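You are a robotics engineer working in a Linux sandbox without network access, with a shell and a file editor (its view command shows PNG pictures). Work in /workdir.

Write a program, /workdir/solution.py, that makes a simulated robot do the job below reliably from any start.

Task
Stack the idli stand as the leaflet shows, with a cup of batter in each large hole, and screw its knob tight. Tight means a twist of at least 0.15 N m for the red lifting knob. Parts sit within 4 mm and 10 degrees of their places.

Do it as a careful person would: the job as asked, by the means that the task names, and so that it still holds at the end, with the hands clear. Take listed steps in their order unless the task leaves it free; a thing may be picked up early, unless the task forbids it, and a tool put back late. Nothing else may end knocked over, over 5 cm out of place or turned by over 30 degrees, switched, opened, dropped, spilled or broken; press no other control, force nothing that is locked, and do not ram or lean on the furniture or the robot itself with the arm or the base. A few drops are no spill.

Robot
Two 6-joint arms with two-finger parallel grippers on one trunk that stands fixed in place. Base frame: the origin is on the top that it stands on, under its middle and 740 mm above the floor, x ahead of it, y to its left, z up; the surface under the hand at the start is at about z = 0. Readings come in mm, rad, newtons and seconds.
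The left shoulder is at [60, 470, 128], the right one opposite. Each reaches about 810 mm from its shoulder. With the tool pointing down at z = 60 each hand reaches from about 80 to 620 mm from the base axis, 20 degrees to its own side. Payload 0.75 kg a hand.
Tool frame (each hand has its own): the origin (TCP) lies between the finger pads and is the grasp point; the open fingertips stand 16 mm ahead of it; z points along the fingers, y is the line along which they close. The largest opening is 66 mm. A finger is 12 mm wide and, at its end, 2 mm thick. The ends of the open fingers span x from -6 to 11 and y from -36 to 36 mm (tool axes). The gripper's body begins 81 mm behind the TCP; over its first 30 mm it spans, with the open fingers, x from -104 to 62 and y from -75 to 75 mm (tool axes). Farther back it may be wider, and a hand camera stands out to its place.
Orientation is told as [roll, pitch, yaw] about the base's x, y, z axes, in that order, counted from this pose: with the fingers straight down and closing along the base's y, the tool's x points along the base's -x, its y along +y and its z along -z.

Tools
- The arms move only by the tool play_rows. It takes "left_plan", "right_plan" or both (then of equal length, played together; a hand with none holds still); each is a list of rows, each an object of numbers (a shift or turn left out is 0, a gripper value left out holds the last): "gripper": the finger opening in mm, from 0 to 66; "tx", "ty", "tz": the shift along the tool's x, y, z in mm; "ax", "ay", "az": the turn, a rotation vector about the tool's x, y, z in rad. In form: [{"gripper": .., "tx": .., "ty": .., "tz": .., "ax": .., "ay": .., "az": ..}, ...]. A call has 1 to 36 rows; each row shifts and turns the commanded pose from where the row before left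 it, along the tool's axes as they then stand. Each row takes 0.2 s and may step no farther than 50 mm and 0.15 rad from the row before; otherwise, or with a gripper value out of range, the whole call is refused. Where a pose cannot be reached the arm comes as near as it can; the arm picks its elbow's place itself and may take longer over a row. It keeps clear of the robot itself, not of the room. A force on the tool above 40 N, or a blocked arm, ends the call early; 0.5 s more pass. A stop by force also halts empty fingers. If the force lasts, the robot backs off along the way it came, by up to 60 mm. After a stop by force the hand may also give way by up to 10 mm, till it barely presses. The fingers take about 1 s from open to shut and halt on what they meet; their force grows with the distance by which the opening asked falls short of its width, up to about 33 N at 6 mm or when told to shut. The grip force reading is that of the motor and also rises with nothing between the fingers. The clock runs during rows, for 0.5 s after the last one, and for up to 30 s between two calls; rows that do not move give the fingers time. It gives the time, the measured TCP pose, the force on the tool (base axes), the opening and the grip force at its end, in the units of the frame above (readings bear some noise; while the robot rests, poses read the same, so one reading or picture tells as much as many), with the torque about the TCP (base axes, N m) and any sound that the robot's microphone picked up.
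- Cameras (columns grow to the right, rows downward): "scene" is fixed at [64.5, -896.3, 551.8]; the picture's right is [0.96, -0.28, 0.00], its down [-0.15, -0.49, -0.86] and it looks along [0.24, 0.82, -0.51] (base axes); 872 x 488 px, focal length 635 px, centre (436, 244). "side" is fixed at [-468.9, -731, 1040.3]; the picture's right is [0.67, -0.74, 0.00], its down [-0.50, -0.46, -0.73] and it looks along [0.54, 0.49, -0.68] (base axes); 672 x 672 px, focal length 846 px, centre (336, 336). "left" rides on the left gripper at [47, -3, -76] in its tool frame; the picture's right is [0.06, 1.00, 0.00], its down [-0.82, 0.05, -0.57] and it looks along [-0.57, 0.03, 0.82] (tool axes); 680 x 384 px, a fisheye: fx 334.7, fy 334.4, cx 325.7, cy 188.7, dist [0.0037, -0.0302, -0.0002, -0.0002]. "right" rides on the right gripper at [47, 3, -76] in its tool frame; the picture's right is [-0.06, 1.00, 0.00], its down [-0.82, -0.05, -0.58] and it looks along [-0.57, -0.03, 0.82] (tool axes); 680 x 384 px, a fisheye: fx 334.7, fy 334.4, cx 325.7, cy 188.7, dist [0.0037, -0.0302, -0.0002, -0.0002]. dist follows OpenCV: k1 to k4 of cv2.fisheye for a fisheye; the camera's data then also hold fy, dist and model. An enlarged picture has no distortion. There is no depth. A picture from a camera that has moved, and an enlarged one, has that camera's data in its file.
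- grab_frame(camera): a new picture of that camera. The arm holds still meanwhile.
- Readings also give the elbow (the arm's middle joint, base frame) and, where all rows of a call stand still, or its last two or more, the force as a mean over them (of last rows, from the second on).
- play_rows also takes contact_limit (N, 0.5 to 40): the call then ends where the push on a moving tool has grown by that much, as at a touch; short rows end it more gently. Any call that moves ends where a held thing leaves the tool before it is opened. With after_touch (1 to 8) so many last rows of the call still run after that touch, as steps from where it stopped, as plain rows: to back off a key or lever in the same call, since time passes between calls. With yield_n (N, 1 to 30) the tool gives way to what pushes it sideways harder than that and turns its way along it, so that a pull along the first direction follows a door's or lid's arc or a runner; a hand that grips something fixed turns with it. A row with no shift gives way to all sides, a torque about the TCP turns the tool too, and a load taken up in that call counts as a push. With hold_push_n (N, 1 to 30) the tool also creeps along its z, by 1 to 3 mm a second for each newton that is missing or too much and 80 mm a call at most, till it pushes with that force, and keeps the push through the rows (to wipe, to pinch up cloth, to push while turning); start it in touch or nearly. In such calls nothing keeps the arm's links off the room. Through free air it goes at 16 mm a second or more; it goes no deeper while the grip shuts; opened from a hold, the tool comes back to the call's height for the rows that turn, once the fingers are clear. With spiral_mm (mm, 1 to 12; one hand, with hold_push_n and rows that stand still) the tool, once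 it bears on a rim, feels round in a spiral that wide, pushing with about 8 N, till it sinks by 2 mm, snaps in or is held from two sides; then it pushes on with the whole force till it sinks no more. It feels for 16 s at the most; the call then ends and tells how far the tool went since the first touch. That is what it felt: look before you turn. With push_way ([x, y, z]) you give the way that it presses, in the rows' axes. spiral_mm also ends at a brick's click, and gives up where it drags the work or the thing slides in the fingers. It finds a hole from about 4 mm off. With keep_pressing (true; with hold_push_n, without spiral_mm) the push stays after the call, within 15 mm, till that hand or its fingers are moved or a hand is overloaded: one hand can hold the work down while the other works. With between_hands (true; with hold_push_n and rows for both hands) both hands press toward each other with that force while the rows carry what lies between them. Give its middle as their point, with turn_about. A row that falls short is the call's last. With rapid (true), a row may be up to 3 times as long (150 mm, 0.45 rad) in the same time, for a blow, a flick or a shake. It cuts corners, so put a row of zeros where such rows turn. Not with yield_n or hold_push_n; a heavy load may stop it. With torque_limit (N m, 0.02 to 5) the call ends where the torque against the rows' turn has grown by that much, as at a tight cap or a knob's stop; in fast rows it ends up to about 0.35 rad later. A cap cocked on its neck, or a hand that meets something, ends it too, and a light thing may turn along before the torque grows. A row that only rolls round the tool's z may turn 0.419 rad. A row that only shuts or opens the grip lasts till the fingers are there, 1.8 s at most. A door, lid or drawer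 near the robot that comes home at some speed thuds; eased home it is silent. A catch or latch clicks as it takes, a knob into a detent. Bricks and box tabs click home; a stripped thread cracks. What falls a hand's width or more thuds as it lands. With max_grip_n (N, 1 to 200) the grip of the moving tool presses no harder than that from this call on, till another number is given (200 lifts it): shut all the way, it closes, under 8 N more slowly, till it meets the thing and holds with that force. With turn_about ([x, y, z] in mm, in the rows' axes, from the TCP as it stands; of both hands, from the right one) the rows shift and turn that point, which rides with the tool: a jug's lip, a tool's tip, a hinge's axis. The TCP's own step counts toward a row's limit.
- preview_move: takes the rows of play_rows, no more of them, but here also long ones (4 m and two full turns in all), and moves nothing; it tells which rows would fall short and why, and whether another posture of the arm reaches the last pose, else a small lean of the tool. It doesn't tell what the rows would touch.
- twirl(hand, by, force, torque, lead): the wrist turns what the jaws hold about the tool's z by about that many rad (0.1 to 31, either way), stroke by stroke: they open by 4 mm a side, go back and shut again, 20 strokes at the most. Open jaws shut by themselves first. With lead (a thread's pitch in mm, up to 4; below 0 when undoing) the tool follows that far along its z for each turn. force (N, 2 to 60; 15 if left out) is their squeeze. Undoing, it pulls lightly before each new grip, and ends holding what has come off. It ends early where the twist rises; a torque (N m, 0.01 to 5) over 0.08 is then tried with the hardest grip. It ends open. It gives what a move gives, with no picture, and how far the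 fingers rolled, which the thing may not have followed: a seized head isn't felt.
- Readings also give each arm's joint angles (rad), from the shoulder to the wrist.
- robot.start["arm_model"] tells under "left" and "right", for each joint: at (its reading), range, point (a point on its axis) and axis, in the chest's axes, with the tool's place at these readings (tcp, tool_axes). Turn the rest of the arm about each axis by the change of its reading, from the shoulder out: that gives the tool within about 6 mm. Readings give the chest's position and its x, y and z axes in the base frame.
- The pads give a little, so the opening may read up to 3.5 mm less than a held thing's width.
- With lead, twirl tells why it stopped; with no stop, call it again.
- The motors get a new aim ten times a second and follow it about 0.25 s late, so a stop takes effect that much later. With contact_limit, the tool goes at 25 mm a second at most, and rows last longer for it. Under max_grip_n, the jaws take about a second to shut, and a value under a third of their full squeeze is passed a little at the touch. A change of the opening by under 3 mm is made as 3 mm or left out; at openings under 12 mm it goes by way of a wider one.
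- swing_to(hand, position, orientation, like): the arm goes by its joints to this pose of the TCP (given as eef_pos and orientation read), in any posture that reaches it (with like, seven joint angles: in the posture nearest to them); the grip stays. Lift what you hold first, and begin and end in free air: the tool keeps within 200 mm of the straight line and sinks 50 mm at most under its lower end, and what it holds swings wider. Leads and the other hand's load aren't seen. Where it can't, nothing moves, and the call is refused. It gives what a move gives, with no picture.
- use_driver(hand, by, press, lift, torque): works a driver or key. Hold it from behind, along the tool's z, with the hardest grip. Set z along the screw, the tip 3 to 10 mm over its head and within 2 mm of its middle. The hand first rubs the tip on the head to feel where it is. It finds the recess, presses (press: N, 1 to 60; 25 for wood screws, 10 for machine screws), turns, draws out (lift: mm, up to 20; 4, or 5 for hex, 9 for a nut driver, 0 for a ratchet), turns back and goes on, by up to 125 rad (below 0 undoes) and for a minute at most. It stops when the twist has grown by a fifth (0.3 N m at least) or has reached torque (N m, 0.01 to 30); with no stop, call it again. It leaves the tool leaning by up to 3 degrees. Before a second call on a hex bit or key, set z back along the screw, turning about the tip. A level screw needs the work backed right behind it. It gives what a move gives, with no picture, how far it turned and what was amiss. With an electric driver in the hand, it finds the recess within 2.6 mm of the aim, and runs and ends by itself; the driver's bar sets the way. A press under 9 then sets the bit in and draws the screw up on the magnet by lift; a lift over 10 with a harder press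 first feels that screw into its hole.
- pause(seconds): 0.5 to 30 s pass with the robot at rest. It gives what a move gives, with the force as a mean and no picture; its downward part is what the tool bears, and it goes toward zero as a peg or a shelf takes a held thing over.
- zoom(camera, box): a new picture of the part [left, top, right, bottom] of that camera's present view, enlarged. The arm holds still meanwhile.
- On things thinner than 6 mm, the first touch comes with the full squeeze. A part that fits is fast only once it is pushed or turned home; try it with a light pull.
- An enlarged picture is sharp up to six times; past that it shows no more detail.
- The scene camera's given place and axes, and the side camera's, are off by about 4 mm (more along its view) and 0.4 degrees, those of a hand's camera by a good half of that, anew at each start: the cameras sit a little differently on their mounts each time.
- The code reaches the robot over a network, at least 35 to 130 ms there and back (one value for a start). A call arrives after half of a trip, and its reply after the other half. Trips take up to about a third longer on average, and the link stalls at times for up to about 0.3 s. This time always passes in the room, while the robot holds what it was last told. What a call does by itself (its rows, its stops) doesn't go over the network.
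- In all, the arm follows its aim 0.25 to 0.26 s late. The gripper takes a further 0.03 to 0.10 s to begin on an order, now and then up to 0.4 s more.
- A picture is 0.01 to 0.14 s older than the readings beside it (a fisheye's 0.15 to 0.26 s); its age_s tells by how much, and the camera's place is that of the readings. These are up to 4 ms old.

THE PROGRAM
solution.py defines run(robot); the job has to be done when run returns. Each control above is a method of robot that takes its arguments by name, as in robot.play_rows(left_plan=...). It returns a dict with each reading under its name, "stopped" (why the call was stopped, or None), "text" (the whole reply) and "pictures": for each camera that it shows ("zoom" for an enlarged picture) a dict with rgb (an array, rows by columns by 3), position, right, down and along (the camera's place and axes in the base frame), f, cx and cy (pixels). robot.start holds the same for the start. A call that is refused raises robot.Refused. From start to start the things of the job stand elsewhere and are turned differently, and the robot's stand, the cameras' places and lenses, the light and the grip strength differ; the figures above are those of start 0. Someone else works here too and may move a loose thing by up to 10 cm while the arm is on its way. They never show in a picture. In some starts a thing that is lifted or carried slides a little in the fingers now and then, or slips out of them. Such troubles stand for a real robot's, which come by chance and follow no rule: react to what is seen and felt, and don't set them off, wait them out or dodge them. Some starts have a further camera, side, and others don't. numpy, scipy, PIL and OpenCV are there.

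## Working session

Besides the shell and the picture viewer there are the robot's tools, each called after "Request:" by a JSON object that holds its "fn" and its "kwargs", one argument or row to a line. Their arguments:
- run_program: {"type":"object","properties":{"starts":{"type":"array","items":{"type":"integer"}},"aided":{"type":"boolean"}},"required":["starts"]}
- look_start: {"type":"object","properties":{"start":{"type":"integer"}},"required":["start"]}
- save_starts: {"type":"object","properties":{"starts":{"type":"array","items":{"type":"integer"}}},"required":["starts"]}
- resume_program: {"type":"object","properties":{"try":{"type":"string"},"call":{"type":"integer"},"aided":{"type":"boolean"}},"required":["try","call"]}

Start 0 reads:
clock: 0.0
left_eef_pos: [305.0, 180.2, 234.8]
left_orientation: [0.016, 0.012, -0.002]
left_contact_force: [0.6, -0.7, 0.1]
left_moment: [0.0, 0.01, 0.01]
left_finger_gap: 66.0
left_grasp_force: 0.1
left_joint angles: [0.869, 0.082, 0.0, 1.447, 0.0, 1.634, 0.866]
left_elbow: [114.0, 405.9, 421.9]
right_eef_pos: [279.9, -64.5, 272.3]
right_orientation: [-0.019, 0.012, 0.011]
right_contact_force: [0.2, -0.1, 0.5]
right_moment: [-0.03, -0.01, 0.0]
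right_finger_gap: 66.0
right_grasp_force: 0.0
right_joint angles: [1.073, 0.442, 0.0, 0.796, 0.002, 1.927, 1.063]
right_elbow: [147.0, -310.1, 374.0]
chest position: [-0.1, 0.1, 128.1]
chest axes: [[1.0, 0.0004, 0.0], [-0.0004, 1.0, 0.0], [0.0, 0.0, 1.0]]
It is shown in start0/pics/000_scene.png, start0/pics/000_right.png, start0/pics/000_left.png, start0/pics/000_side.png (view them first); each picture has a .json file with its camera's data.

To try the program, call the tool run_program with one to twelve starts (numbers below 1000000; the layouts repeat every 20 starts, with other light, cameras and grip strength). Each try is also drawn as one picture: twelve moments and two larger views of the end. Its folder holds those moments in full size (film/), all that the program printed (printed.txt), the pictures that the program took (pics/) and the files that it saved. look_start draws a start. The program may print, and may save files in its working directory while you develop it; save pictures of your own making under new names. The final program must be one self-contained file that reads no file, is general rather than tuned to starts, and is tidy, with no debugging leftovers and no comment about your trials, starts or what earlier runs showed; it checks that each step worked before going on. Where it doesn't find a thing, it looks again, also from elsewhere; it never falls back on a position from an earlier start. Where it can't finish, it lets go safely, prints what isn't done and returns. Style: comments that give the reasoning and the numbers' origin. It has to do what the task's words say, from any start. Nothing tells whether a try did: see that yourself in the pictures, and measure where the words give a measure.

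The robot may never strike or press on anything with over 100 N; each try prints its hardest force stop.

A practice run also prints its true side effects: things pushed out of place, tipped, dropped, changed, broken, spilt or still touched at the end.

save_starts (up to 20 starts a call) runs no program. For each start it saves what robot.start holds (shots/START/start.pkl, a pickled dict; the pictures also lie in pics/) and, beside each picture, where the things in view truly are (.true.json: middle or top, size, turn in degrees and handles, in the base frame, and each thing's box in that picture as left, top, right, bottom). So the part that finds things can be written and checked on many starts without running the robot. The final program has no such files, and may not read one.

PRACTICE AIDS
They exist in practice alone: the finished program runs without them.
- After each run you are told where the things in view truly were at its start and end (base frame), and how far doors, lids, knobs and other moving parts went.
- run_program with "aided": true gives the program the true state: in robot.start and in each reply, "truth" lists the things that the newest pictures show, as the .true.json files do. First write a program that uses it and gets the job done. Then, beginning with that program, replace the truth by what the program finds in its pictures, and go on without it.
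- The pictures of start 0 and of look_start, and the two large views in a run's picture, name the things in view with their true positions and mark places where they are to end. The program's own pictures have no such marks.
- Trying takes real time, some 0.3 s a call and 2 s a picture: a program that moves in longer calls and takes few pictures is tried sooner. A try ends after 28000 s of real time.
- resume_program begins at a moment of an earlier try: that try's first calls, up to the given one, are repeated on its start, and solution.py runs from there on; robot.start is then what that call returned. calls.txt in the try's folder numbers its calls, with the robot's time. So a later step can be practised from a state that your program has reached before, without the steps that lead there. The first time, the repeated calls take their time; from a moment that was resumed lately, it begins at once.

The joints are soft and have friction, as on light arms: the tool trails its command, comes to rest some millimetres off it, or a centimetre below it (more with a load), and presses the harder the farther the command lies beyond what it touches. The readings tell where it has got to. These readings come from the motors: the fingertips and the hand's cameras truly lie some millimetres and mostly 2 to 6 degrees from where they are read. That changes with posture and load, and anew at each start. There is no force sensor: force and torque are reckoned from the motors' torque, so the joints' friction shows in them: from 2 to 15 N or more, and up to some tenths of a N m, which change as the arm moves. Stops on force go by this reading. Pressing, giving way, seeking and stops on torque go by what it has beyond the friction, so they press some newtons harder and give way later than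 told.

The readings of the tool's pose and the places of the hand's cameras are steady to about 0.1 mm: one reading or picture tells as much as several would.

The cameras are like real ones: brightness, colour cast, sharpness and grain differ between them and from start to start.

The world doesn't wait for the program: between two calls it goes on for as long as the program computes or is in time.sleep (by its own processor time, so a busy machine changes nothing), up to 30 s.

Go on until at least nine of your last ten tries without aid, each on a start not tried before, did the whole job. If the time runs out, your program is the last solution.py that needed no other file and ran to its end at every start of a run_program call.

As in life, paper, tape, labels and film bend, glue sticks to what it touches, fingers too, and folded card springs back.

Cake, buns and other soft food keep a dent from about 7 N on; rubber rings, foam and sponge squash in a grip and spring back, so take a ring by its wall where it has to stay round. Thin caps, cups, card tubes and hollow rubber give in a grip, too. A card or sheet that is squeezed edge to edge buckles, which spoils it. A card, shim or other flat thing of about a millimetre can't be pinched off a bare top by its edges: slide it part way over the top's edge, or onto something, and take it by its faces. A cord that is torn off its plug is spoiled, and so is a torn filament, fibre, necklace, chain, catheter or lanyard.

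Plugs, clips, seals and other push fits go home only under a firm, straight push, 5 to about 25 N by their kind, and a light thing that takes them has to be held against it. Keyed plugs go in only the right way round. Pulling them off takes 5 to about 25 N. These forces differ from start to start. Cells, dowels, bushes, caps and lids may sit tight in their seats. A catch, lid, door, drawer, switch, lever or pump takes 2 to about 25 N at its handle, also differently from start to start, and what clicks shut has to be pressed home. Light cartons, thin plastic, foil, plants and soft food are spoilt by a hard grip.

```bash
cd /workdir; ls -laR . | head -50; cat start0/pics/*.json; nproc; free -g; python3 -c "import cv2, numpy, scipy; print(cv2.__version__, numpy.__version__, scipy.__version__)"; pip list 2>/dev/null
```

```text
.:
total 16
drwxr-xr-x  4 agent agent 4096 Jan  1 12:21 .
drwxr-xr-x 22 root  root  4096 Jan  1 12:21 ..
drwxr-xr-x  2 agent agent 4096 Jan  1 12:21 pics
drwxr-xr-x  3 agent agent 4096 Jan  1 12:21 start0

./pics:
total 8
drwxr-xr-x 2 agent agent 4096 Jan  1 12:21 .
drwxr-xr-x 4 agent agent 4096 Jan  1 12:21 ..

./start0:
total 12
drwxr-xr-x 3 agent agent 4096 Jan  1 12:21 .
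drwxr-xr-x 4 agent agent 4096 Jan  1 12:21 ..
drwxr-xr-x 2 agent agent 4096 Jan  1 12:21 pics

./start0/pics:
total 2180
drwxr-xr-x 2 agent agent   4096 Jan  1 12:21 .
drwxr-xr-x 3 agent agent   4096 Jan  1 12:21 ..
-rw-r--r-- 1 agent agent    273 Jan  1  1970 000_left.json
-rw-r--r-- 1 agent agent 353510 Jan  1  1970 000_left.png
-rw-r--r-- 1 agent agent    275 Jan  1  1970 000_right.json
-rw-r--r-- 1 agent agent 433265 Jan  1  1970 000_right.png
-rw-r--r-- 1 agent agent    195 Jan  1  1970 000_scene.json
-rw-r--r-- 1 agent agent 678882 Jan  1  1970 000_scene.png
-rw-r--r-- 1 agent agent    198 Jan  1  1970 000_side.json
-rw-r--r-- 1 agent agent 734614 Jan  1  1970 000_side.png
{"position": [258.1, 175.3, 311.2], "right": [-0.0571, 0.9982, 0.0153], "down": [0.8248, 0.0385, 0.5641], "along": [0.5625, 0.0449, -0.8256], "f": 334.7, "cx": 325.7, "cy": 188.7, "fy": 334.4, "dist": [0.0037, -0.0302, -0.0002, -0.0002], "model": "fisheye", "age_s": 0.188}{"position": [233.8, -61.8, 347.7], "right": [0.0494, 0.9986, -0.0206], "down": [0.8245, -0.0291, 0.5652], "along": [0.5638, -0.0449, -0.8247], "f": 334.7, "cx": 325.7, "cy": 188.7, "fy": 334.4, "dist": [0.0037, -0.0302, -0.0002, -0.0002], "model": "fisheye", "age_s": 0.204}{"position": [64.5, -896.3, 551.8], "right": [0.9589, -0.2837, 0.0], "down": [-0.1456, -0.4923, -0.8582], "along": [0.2435, 0.8229, -0.5134], "f": 634.6, "cx": 436.0, "cy": 244.0, "age_s": 0.023}{"position": [-468.9, -731.0, 1040.3], "right": [0.6706, -0.7418, 0.0], "down": [-0.5034, -0.4551, -0.7344], "along": [0.5448, 0.4925, -0.6787], "f": 846.1, "cx": 336.0, "cy": 336.0, "age_s": 0.044}2
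               total        used        free      shared  buff/cache   available
Mem:               3           0           3           0           0           3
Swap:              0           0           0
4.12.0 2.3.5 1.16.1
```

View /workdir/start0/pics/000_scene.png

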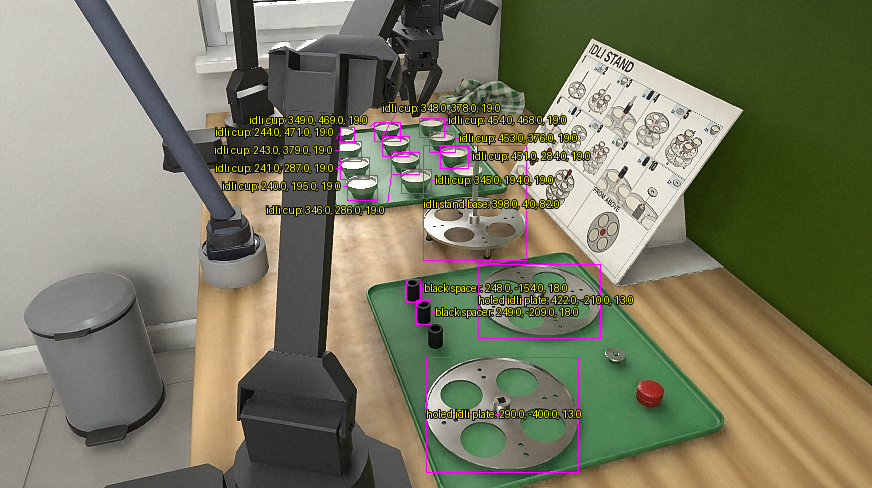

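View /workdir/start0/pics/000_right.png

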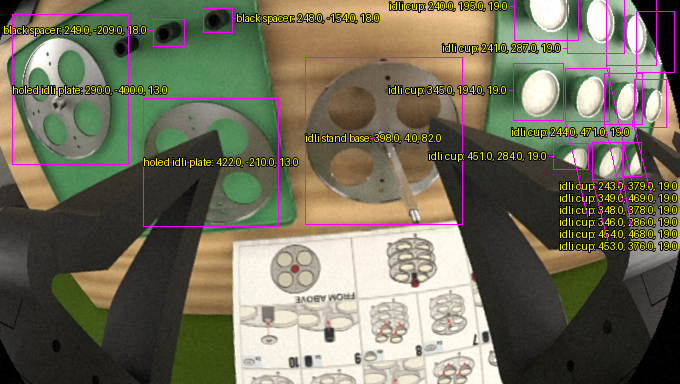

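View /workdir/start0/pics/000_left.png

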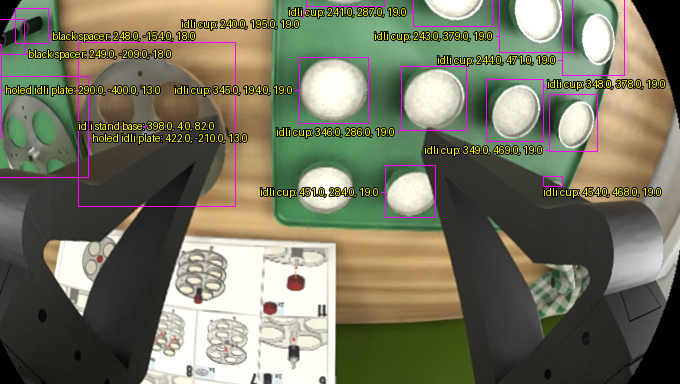

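View /workdir/start0/pics/000_side.png

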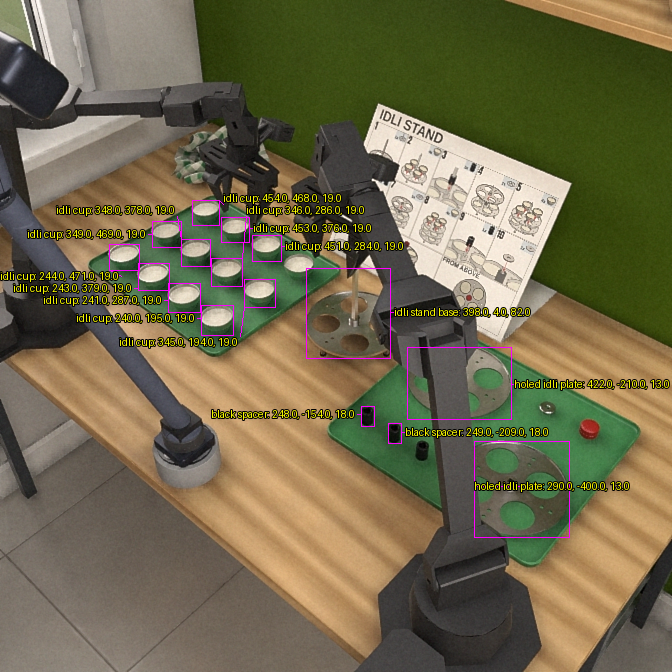

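Request:
{"fn": "save_starts", "kwargs": {
  "starts": [0,1,2,3,4,5,6,7,8,9,10,11,12,13,14,15,16,17,18,19]
}}

```text
shots/0: start.pkl, pics/000_scene.true.json, pics/000_right.true.json, pics/000_left.true.json, pics/000_side.true.json
shots/1: start.pkl, pics/000_scene.true.json, pics/000_right.true.json, pics/000_left.true.json, pics/000_side.true.json
shots/2: start.pkl, pics/000_scene.true.json, pics/000_right.true.json, pics/000_left.true.json, pics/000_side.true.json
shots/3: start.pkl, pics/000_scene.true.json, pics/000_right.true.json, pics/000_left.true.json, pics/000_side.true.json
shots/4: start.pkl, pics/000_scene.true.json, pics/000_right.true.json, pics/000_left.true.json, pics/000_side.true.json
shots/5: start.pkl, pics/000_scene.true.json, pics/000_right.true.json, pics/000_left.true.json, pics/000_side.true.json
shots/6: start.pkl, pics/000_scene.true.json, pics/000_right.true.json, pics/000_left.true.json, pics/000_side.true.json
shots/7: start.pkl, pics/000_scene.true.json, pics/000_right.true.json, pics/000_left.true.json, pics/000_side.true.json
shots/8: start.pkl, pics/000_scene.true.json, pics/000_right.true.json, pics/000_left.true.json, pics/000_side.true.json
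shots/9: start.pkl, pics/000_scene.true.json, pics/000_right.true.json, pics/000_left.true.json, pics/000_side.true.json
shots/10: start.pkl, pics/000_scene.true.json, pics/000_right.true.json, pics/000_left.true.json, pics/000_side.true.json
shots/11: start.pkl, pics/000_scene.true.json, pics/000_right.true.json, pics/000_left.true.json, pics/000_side.true.json
shots/12: start.pkl, pics/000_scene.true.json, pics/000_right.true.json, pics/000_left.true.json, pics/000_side.true.json
shots/13: start.pkl, pics/000_scene.true.json, pics/000_right.true.json, pics/000_left.true.json, pics/000_side.true.json
shots/14: start.pkl, pics/000_scene.true.json, pics/000_right.true.json, pics/000_left.true.json, pics/000_side.true.json
shots/15: start.pkl, pics/000_scene.true.json, pics/000_right.true.json, pics/000_left.true.json, pics/000_side.true.json
shots/16: start.pkl, pics/000_scene.true.json, pics/000_right.true.json, pics/000_left.true.json, pics/000_side.true.json
shots/17: start.pkl, pics/000_scene.true.json, pics/000_right.true.json, pics/000_left.true.json, pics/000_side.true.json
shots/18: start.pkl, pics/000_scene.true.json, pics/000_right.true.json, pics/000_left.true.json, pics/000_side.true.json
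shots/19: start.pkl, pics/000_scene.true.json, pics/000_right.true.json, pics/000_left.true.json, pics/000_side.true.json
```

```bash
cd /workdir; ls -R shots | head -40; cat shots/0/pics/*true.json | head -150
```

```text
shots:
0
1
10
11
12
13
14
15
16
17
18
19
2
3
4
5
6
7
8
9

shots/0:
pics
start.pkl

shots/0/pics:
000_left.json
000_left.png
000_left.true.json
000_right.json
000_right.png
000_right.true.json
000_scene.json
000_scene.png
000_scene.true.json
000_side.json
000_side.png
000_side.true.json

{"time_s": 0.0, "things": [{"name": "idli stand base", "centre": [398.0, 4.0, 82.0], "size": [176.0, 176.0, 164.0], "yaw": -93.0, "tilt": 0, "foot_top_z": [0.0, 164.0], "box": [78, 42, 235, 206]}, {"name": "idli cup", "centre": [244.0, 471.0, 19.0], "size": [58.0, 58.0, 30.0], "yaw": -91.0, "tilt": 0, "foot_top_z": [4.0, 34.0], "box": [562, -1, 624, 75]}, {"name": "idli cup", "centre": [243.0, 379.0, 19.0], "size": [58.0, 58.0, 30.0], "yaw": -91.0, "tilt": 0, "foot_top_z": [4.0, 34.0], "box": [499, -28, 572, 52]}, {"name": "idli cup", "centre": [241.0, 287.0, 19.0], "size": [58.0, 58.0, 30.0], "yaw": -91.0, "tilt": 0, "foot_top_z": [4.0, 34.0], "box": [413, -51, 492, 26]}, {"name": "idli cup", "centre": [240.0, 195.0, 19.0], "size": [58.0, 58.0, 30.0], "yaw": -91.0, "tilt": 0, "foot_top_z": [4.0, 34.0], "box": [306, -63, 384, 6]}, {"name": "black spacer", "centre": [248.0, -154.0, 18.0], "size": [20.0, 19.0, 27.0], "yaw": -89.0, "tilt": 0, "foot_top_z": [4.0, 31.0], "box": [15, 8, 48, 43]}, {"name": "holed idli plate", "centre": [422.0, -210.0, 13.0], "size": [176.0, 176.0, 17.0], "yaw": -89.0, "tilt": 0, "foot_top_z": [4.0, 21.0], "box": [-3, 76, 88, 177]}, {"name": "idli cup", "centre": [349.0, 469.0, 19.0], "size": [58.0, 58.0, 30.0], "yaw": -91.0, "tilt": 0, "foot_top_z":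 [4.0, 34.0], "box": [549, 94, 597, 151]}, {"name": "idli cup", "centre": [348.0, 378.0, 19.0], "size": [58.0, 58.0, 30.0], "yaw": -91.0, "tilt": 0, "foot_top_z": [4.0, 34.0], "box": [486, 79, 543, 141]}, {"name": "idli cup", "centre": [346.0, 286.0, 19.0], "size": [58.0, 58.0, 30.0], "yaw": -91.0, "tilt": 0, "foot_top_z": [4.0, 34.0], "box": [401, 66, 466, 130]}, {"name": "idli cup", "centre": [345.0, 194.0, 19.0], "size": [58.0, 58.0, 30.0], "yaw": -91.0, "tilt": 0, "foot_top_z": [4.0, 34.0], "box": [299, 57, 368, 123]}, {"name": "black spacer", "centre": [249.0, -209.0, 18.0], "size": [20.0, 19.0, 27.0], "yaw": -89.0, "tilt": 0, "foot_top_z": [4.0, 31.0], "box": [-6, 19, 24, 54]}, {"name": "holed idli plate", "centre": [290.0, -400.0, 13.0], "size": [176.0, 176.0, 17.0], "yaw": -89.0, "tilt": 0, "foot_top_z": [4.0, 21.0], "box": [-34, 44, 1, 137]}, {"name": "idli cup", "centre": [454.0, 468.0, 19.0], "size": [58.0, 58.0, 30.0], "yaw": -91.0, "tilt": 0, "foot_top_z": [4.0, 34.0], "box": [543, 176, 562, 186]}, {"name": "idli cup", "centre": [453.0, 376.0, 19.0], "size": [58.0, 58.0, 30.0], "yaw": -91.0, "tilt": 0, "foot_top_z": [4.0, 34.0]}, {"name": "idli cup", "centre": [451.0, 284.0, 19.0], "size": [58.0, 58.0, 30.0], "yaw": -91.0, "tilt": 0, "foot_top_z": [4.0, 34.0], "box": [385, 165, 435, 217]}]}{"time_s": 0.0, "things": [{"name": "idli stand base", "centre": [398.0, 4.0, 82.0], "size": [176.0, 176.0, 164.0], "yaw": -93.0, "tilt": 0, "foot_top_z": [0.0, 164.0], "box": [305, 57, 462, 224]}, {"name": "idli cup", "centre": [244.0, 471.0, 19.0], "size": [58.0, 58.0, 30.0], "yaw": -91.0, "tilt": 0, "foot_top_z": [4.0, 34.0], "box": [636, 11, 674, 72]}, {"name": "idli cup", "centre": [243.0, 379.0, 19.0], "size": [58.0, 58.0, 30.0], "yaw": -91.0, "tilt": 0, "foot_top_z":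 [4.0, 34.0], "box": [606, -3, 656, 65]}, {"name": "idli cup", "centre": [241.0, 287.0, 19.0], "size": [58.0, 58.0, 30.0], "yaw": -91.0, "tilt": 0, "foot_top_z": [4.0, 34.0], "box": [567, -16, 624, 53]}, {"name": "idli cup", "centre": [240.0, 195.0, 19.0], "size": [58.0, 58.0, 30.0], "yaw": -91.0, "tilt": 0, "foot_top_z": [4.0, 34.0], "box": [514, -30, 578, 40]}, {"name": "black spacer", "centre": [248.0, -154.0, 18.0], "size": [20.0, 19.0, 27.0], "yaw": -89.0, "tilt": 0, "foot_top_z": [4.0, 31.0], "box": [203, 8, 232, 32]}, {"name": "holed idli plate", "centre": [422.0, -210.0, 13.0], "size": [176.0, 176.0, 17.0], "yaw": -89.0, "tilt": 0, "foot_top_z": [4.0, 21.0], "box": [143, 98, 278, 226]}, {"name": "idli cup", "centre": [349.0, 469.0, 19.0], "size": [58.0, 58.0, 30.0], "yaw": -91.0, "tilt": 0, "foot_top_z": [4.0, 34.0], "box": [634, 79, 666, 127]}, {"name": "idli cup", "centre": [348.0, 378.0, 19.0], "size": [58.0, 58.0, 30.0], "yaw": -91.0, "tilt": 0, "foot_top_z": [4.0, 34.0], "box": [604, 73, 642, 124]}, {"name": "idli cup", "centre": [346.0, 286.0, 19.0], "size": [58.0, 58.0, 30.0], "yaw": -91.0, "tilt": 0, "foot_top_z": [4.0, 34.0], "box": [565, 68, 609, 121]}, {"name": "idli cup", "centre": [345.0, 194.0, 19.0], "size": [58.0, 58.0, 30.0], "yaw": -91.0, "tilt": 0, "foot_top_z": [4.0, 34.0], "box": [513, 63, 563, 120]}, {"name": "black spacer", "centre": [249.0, -209.0, 18.0], "size": [20.0, 19.0, 27.0], "yaw": -89.0, "tilt": 0, "foot_top_z": [4.0, 31.0], "box": [153, 19, 184, 46]}, {"name": "holed idli plate", "centre": [290.0, -400.0, 13.0], "size": [176.0, 176.0, 17.0], "yaw": -89.0, "tilt": 0, "foot_top_z": [4.0, 21.0], "box": [12, 14, 128, 164]}, {"name": "idli cup", "centre": [454.0, 468.0, 19.0], "size": [58.0, 58.0, 30.0], "yaw": -91.0, "tilt": 0, "foot_top_z":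 [4.0, 34.0], "box": [622, 142, 641, 176]}, {"name": "idli cup", "centre": [453.0, 376.0, 19.0], "size": [58.0, 58.0, 30.0], "yaw": -91.0, "tilt": 0, "foot_top_z": [4.0, 34.0], "box": [592, 142, 623, 179]}, {"name": "idli cup", "centre": [451.0, 284.0, 19.0], "size": [58.0, 58.0, 30.0], "yaw": -91.0, "tilt": 0, "foot_top_z": [4.0, 34.0], "box": [553, 143, 588, 169]}]}{"time_s": 0.0, "things": [{"name": "idli stand base", "centre": [398.0, 4.0, 82.0], "size": [176.0, 176.0, 164.0], "yaw": -93.0, "tilt": 0, "foot_top_z": [0.0, 164.0], "box": [423, 145, 526, 260]}, {"name": "idli cup", "centre": [244.0, 471.0, 19.0], "size": [58.0, 58.0, 30.0], "yaw": -91.0, "tilt": 0, "foot_top_z": [4.0, 34.0], "box": [340, 127, 354, 142]}, {"name": "idli cup", "centre": [243.0, 379.0, 19.0], "size": [58.0, 58.0, 30.0], "yaw": -91.0, "tilt": 0, "foot_top_z": [4.0, 34.0], "box": [339, 141, 361, 161]}, {"name": "idli cup", "centre": [241.0, 287.0, 19.0], "size": [58.0, 58.0, 30.0], "yaw": -91.0, "tilt": 0, "foot_top_z": [4.0, 34.0], "box": [340, 157, 369, 179]}, {"name": "idli cup", "centre": [240.0, 195.0, 19.0], "size": [58.0, 58.0, 30.0], "yaw": -91.0, "tilt": 0, "foot_top_z": [4.0, 34.0], "box": [347, 175, 377, 200]}, {"name": "black spacer", "centre": [248.0, -154.0, 18.0], "size": [20.0, 19.0, 27.0], "yaw": -89.0, "tilt": 0, "foot_top_z": [4.0, 31.0], "box": [406, 279, 420, 302]}, {"name": "holed idli plate", "centre": [422.0, -210.0, 13.0], "size": [176.0, 176.0, 17.0], "yaw": -89.0, "tilt": 0, "foot_top_z": [4.0, 21.0], "box": [478, 264, 600, 338]}, {"name": "idli cup", "centre": [349.0, 469.0, 19.0], "size": [58.0, 58.0, 30.0], "yaw": -91.0, "tilt": 0, "foot_top_z": [4.0, 34.0], "box": [374, 122, 400, 141]}, {"name": "idli cup", "centre": [348.0, 378.0, 19.0], "size": [58.0, 58.0, 30.0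], "yaw": -91.0, "tilt": 0, "foot_top_z": [4.0, 34.0], "box": [382, 136, 409, 156]}, {"name": "idli cup", "centre": [346.0, 286.0, 19.0], "size": [58.0, 58.0, 30.0], "yaw": -91.0, "tilt": 0, "foot_top_z": [4.0, 34.0], "box": [391, 152, 419, 174]}, {"name": "idli cup", "centre": [345.0, 194.0, 19.0], "size": [58.0, 58.0, 30.0], "yaw": -91.0, "tilt": 0, "foot_top_z": [4.0, 34.0], "box": [401, 169, 431, 193]}, {"name": "black spacer", "centre": [249.0, -209.0, 18.0], "size": [20.0, 19.0, 27.0], "yaw": -89.0, "tilt": 0, "foot_top_z": [4.0, 31.0], "box": [416, 300, 431, 324]}, {"name": "holed idli plate", "centre": [290.0, -400.0, 13.0], "size": [176.0, 176.0, 17.0], "yaw": -89.0, "tilt": 0, "foot_top_z": [4.0, 21.0], "box": [426, 357, 578, 472]}, {"name": "idli cup", "centre": [454.0, 468.0, 19.0], "size": [58.0, 58.0, 30.0], "yaw": -91.0, "tilt": 0, "foot_top_z": [4.0, 34.0], "box": [419, 118, 444, 137]}, {"name": "idli cup", "centre": [453.0, 376.0, 19.0], "size": [58.0, 58.0, 30.0], "yaw": -91.0, "tilt": 0, "foot_top_z": [4.0, 34.0], "box": [429, 131, 455, 152]}, {"name": "idli cup", "centre": [451.0, 284.0, 19.0], "size": [58.0, 58.0, 30.0], "yaw": -91.0, "tilt": 0, "foot_top_z": [4.0, 34.0], "box": [440, 146, 468, 168]}]}{"time_s": 0.0, "things": [{"name": "idli stand base", "centre": [398.0, 4.0, 82.0], "size": [176.0, 176.0, 164.0], "yaw": -93.0, "tilt": 0, "foot_top_z": [0.0, 164.0], "box": [306, 268, 390, 358]}, {"name": "idli cup", "centre": [244.0, 471.0, 19.0], "size": [58.0, 58.0, 30.0], "yaw": -91.0, "tilt": 0, "foot_top_z": [4.0, 34.0], "box": [109, 244, 139, 270]}, {"name": "idli cup", "centre": [243.0, 379.0, 19.0], "size": [58.0, 58.0, 30.0], "yaw": -91.0, "tilt": 0, "foot_top_z": [4.0, 34.0], "box": [138, 263, 169, 290]}, {"name": "idli cup", "centre": [241.0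, 287.0, 19.0], "size": [58.0, 58.0, 30.0], "yaw": -91.0, "tilt": 0, "foot_top_z": [4.0, 34.0], "box": [168, 283, 200, 312]}, {"name": "idli cup", "centre": [240.0, 195.0, 19.0], "size": [58.0, 58.0, 30.0], "yaw": -91.0, "tilt": 0, "foot_top_z": [4.0, 34.0], "box": [201, 305, 233, 335]}, {"name": "black spacer", "centre": [248.0, -154.0, 18.0], "size": [20.0, 19.0, 27.0], "yaw": -89.0, "tilt": 0, "foot_top_z": [4.0, 31.0], "box": [361, 406, 374, 426]}, {"name": "holed idli plate", "centre": [422.0, -210.0, 13.0], "size": [176.0, 176.0, 17.0], "yaw": -89.0, "tilt": 0, "foot_top_z": [4.0, 21.0], "box": [407, 347, 511, 419]}, {"name": "idli cup", "centre": [349.0, 469.0, 19.0], "size": [58.0, 58.0, 30.0], "yaw": -91.0, "tilt": 0, "foot_top_z": [4.0, 34.0], "box": [152, 221, 181, 247]}, {"name": "idli cup", "centre": [348.0, 378.0, 19.0], "size": [58.0, 58.0, 30.0], "yaw": -91.0, "tilt": 0, "foot_top_z": [4.0, 34.0], "box": [181, 239, 210, 266]}, {"name": "idli cup", "centre": [346.0, 286.0, 19.0], "size": [58.0, 58.0, 30.0], "yaw": -91.0, "tilt": 0, "foot_top_z": [4.0, 34.0], "box": [211, 258, 242, 286]}, {"name": "idli cup", "centre": [345.0, 194.0, 19.0], "size": [58.0, 58.0, 30.0], "yaw": -91.0, "tilt": 0, "foot_top_z": [4.0, 34.0], "box": [244, 279, 275, 307]}, {"name": "black spacer", "centre": [249.0, -209.0, 18.0], "size": [20.0, 19.0, 27.0], "yaw": -89.0, "tilt": 0, "foot_top_z": [4.0, 31.0], "box": [388, 423, 401, 443]}, {"name": "holed idli plate", "centre": [290.0, -400.0, 13.0], "size": [176.0, 176.0, 17.0], "yaw": -89.0, "tilt": 0, "foot_top_z": [4.0, 21.0], "box": [474, 441, 569, 537]}, {"name": "idli cup", "centre": [454.0, 468.0, 19.0], "size": [58.0, 58.0, 30.0], "yaw": -91.0, "tilt": 0, "foot_top_z": [4.0, 34.0], "box": [192, 200, 219, 225]}, {"name": "idli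 cup", "centre": [453.0, 376.0, 19.0], "size": [58.0, 58.0, 30.0], "yaw": -91.0, "tilt": 0, "foot_top_z": [4.0, 34.0], "box": [221, 217, 249, 242]}, {"name": "idli cup", "centre": [451.0, 284.0, 19.0], "size": [58.0, 58.0, 30.0], "yaw": -91.0, "tilt": 0, "foot_top_z": [4.0, 34.0], "box": [252, 235, 281, 261]}]}
```

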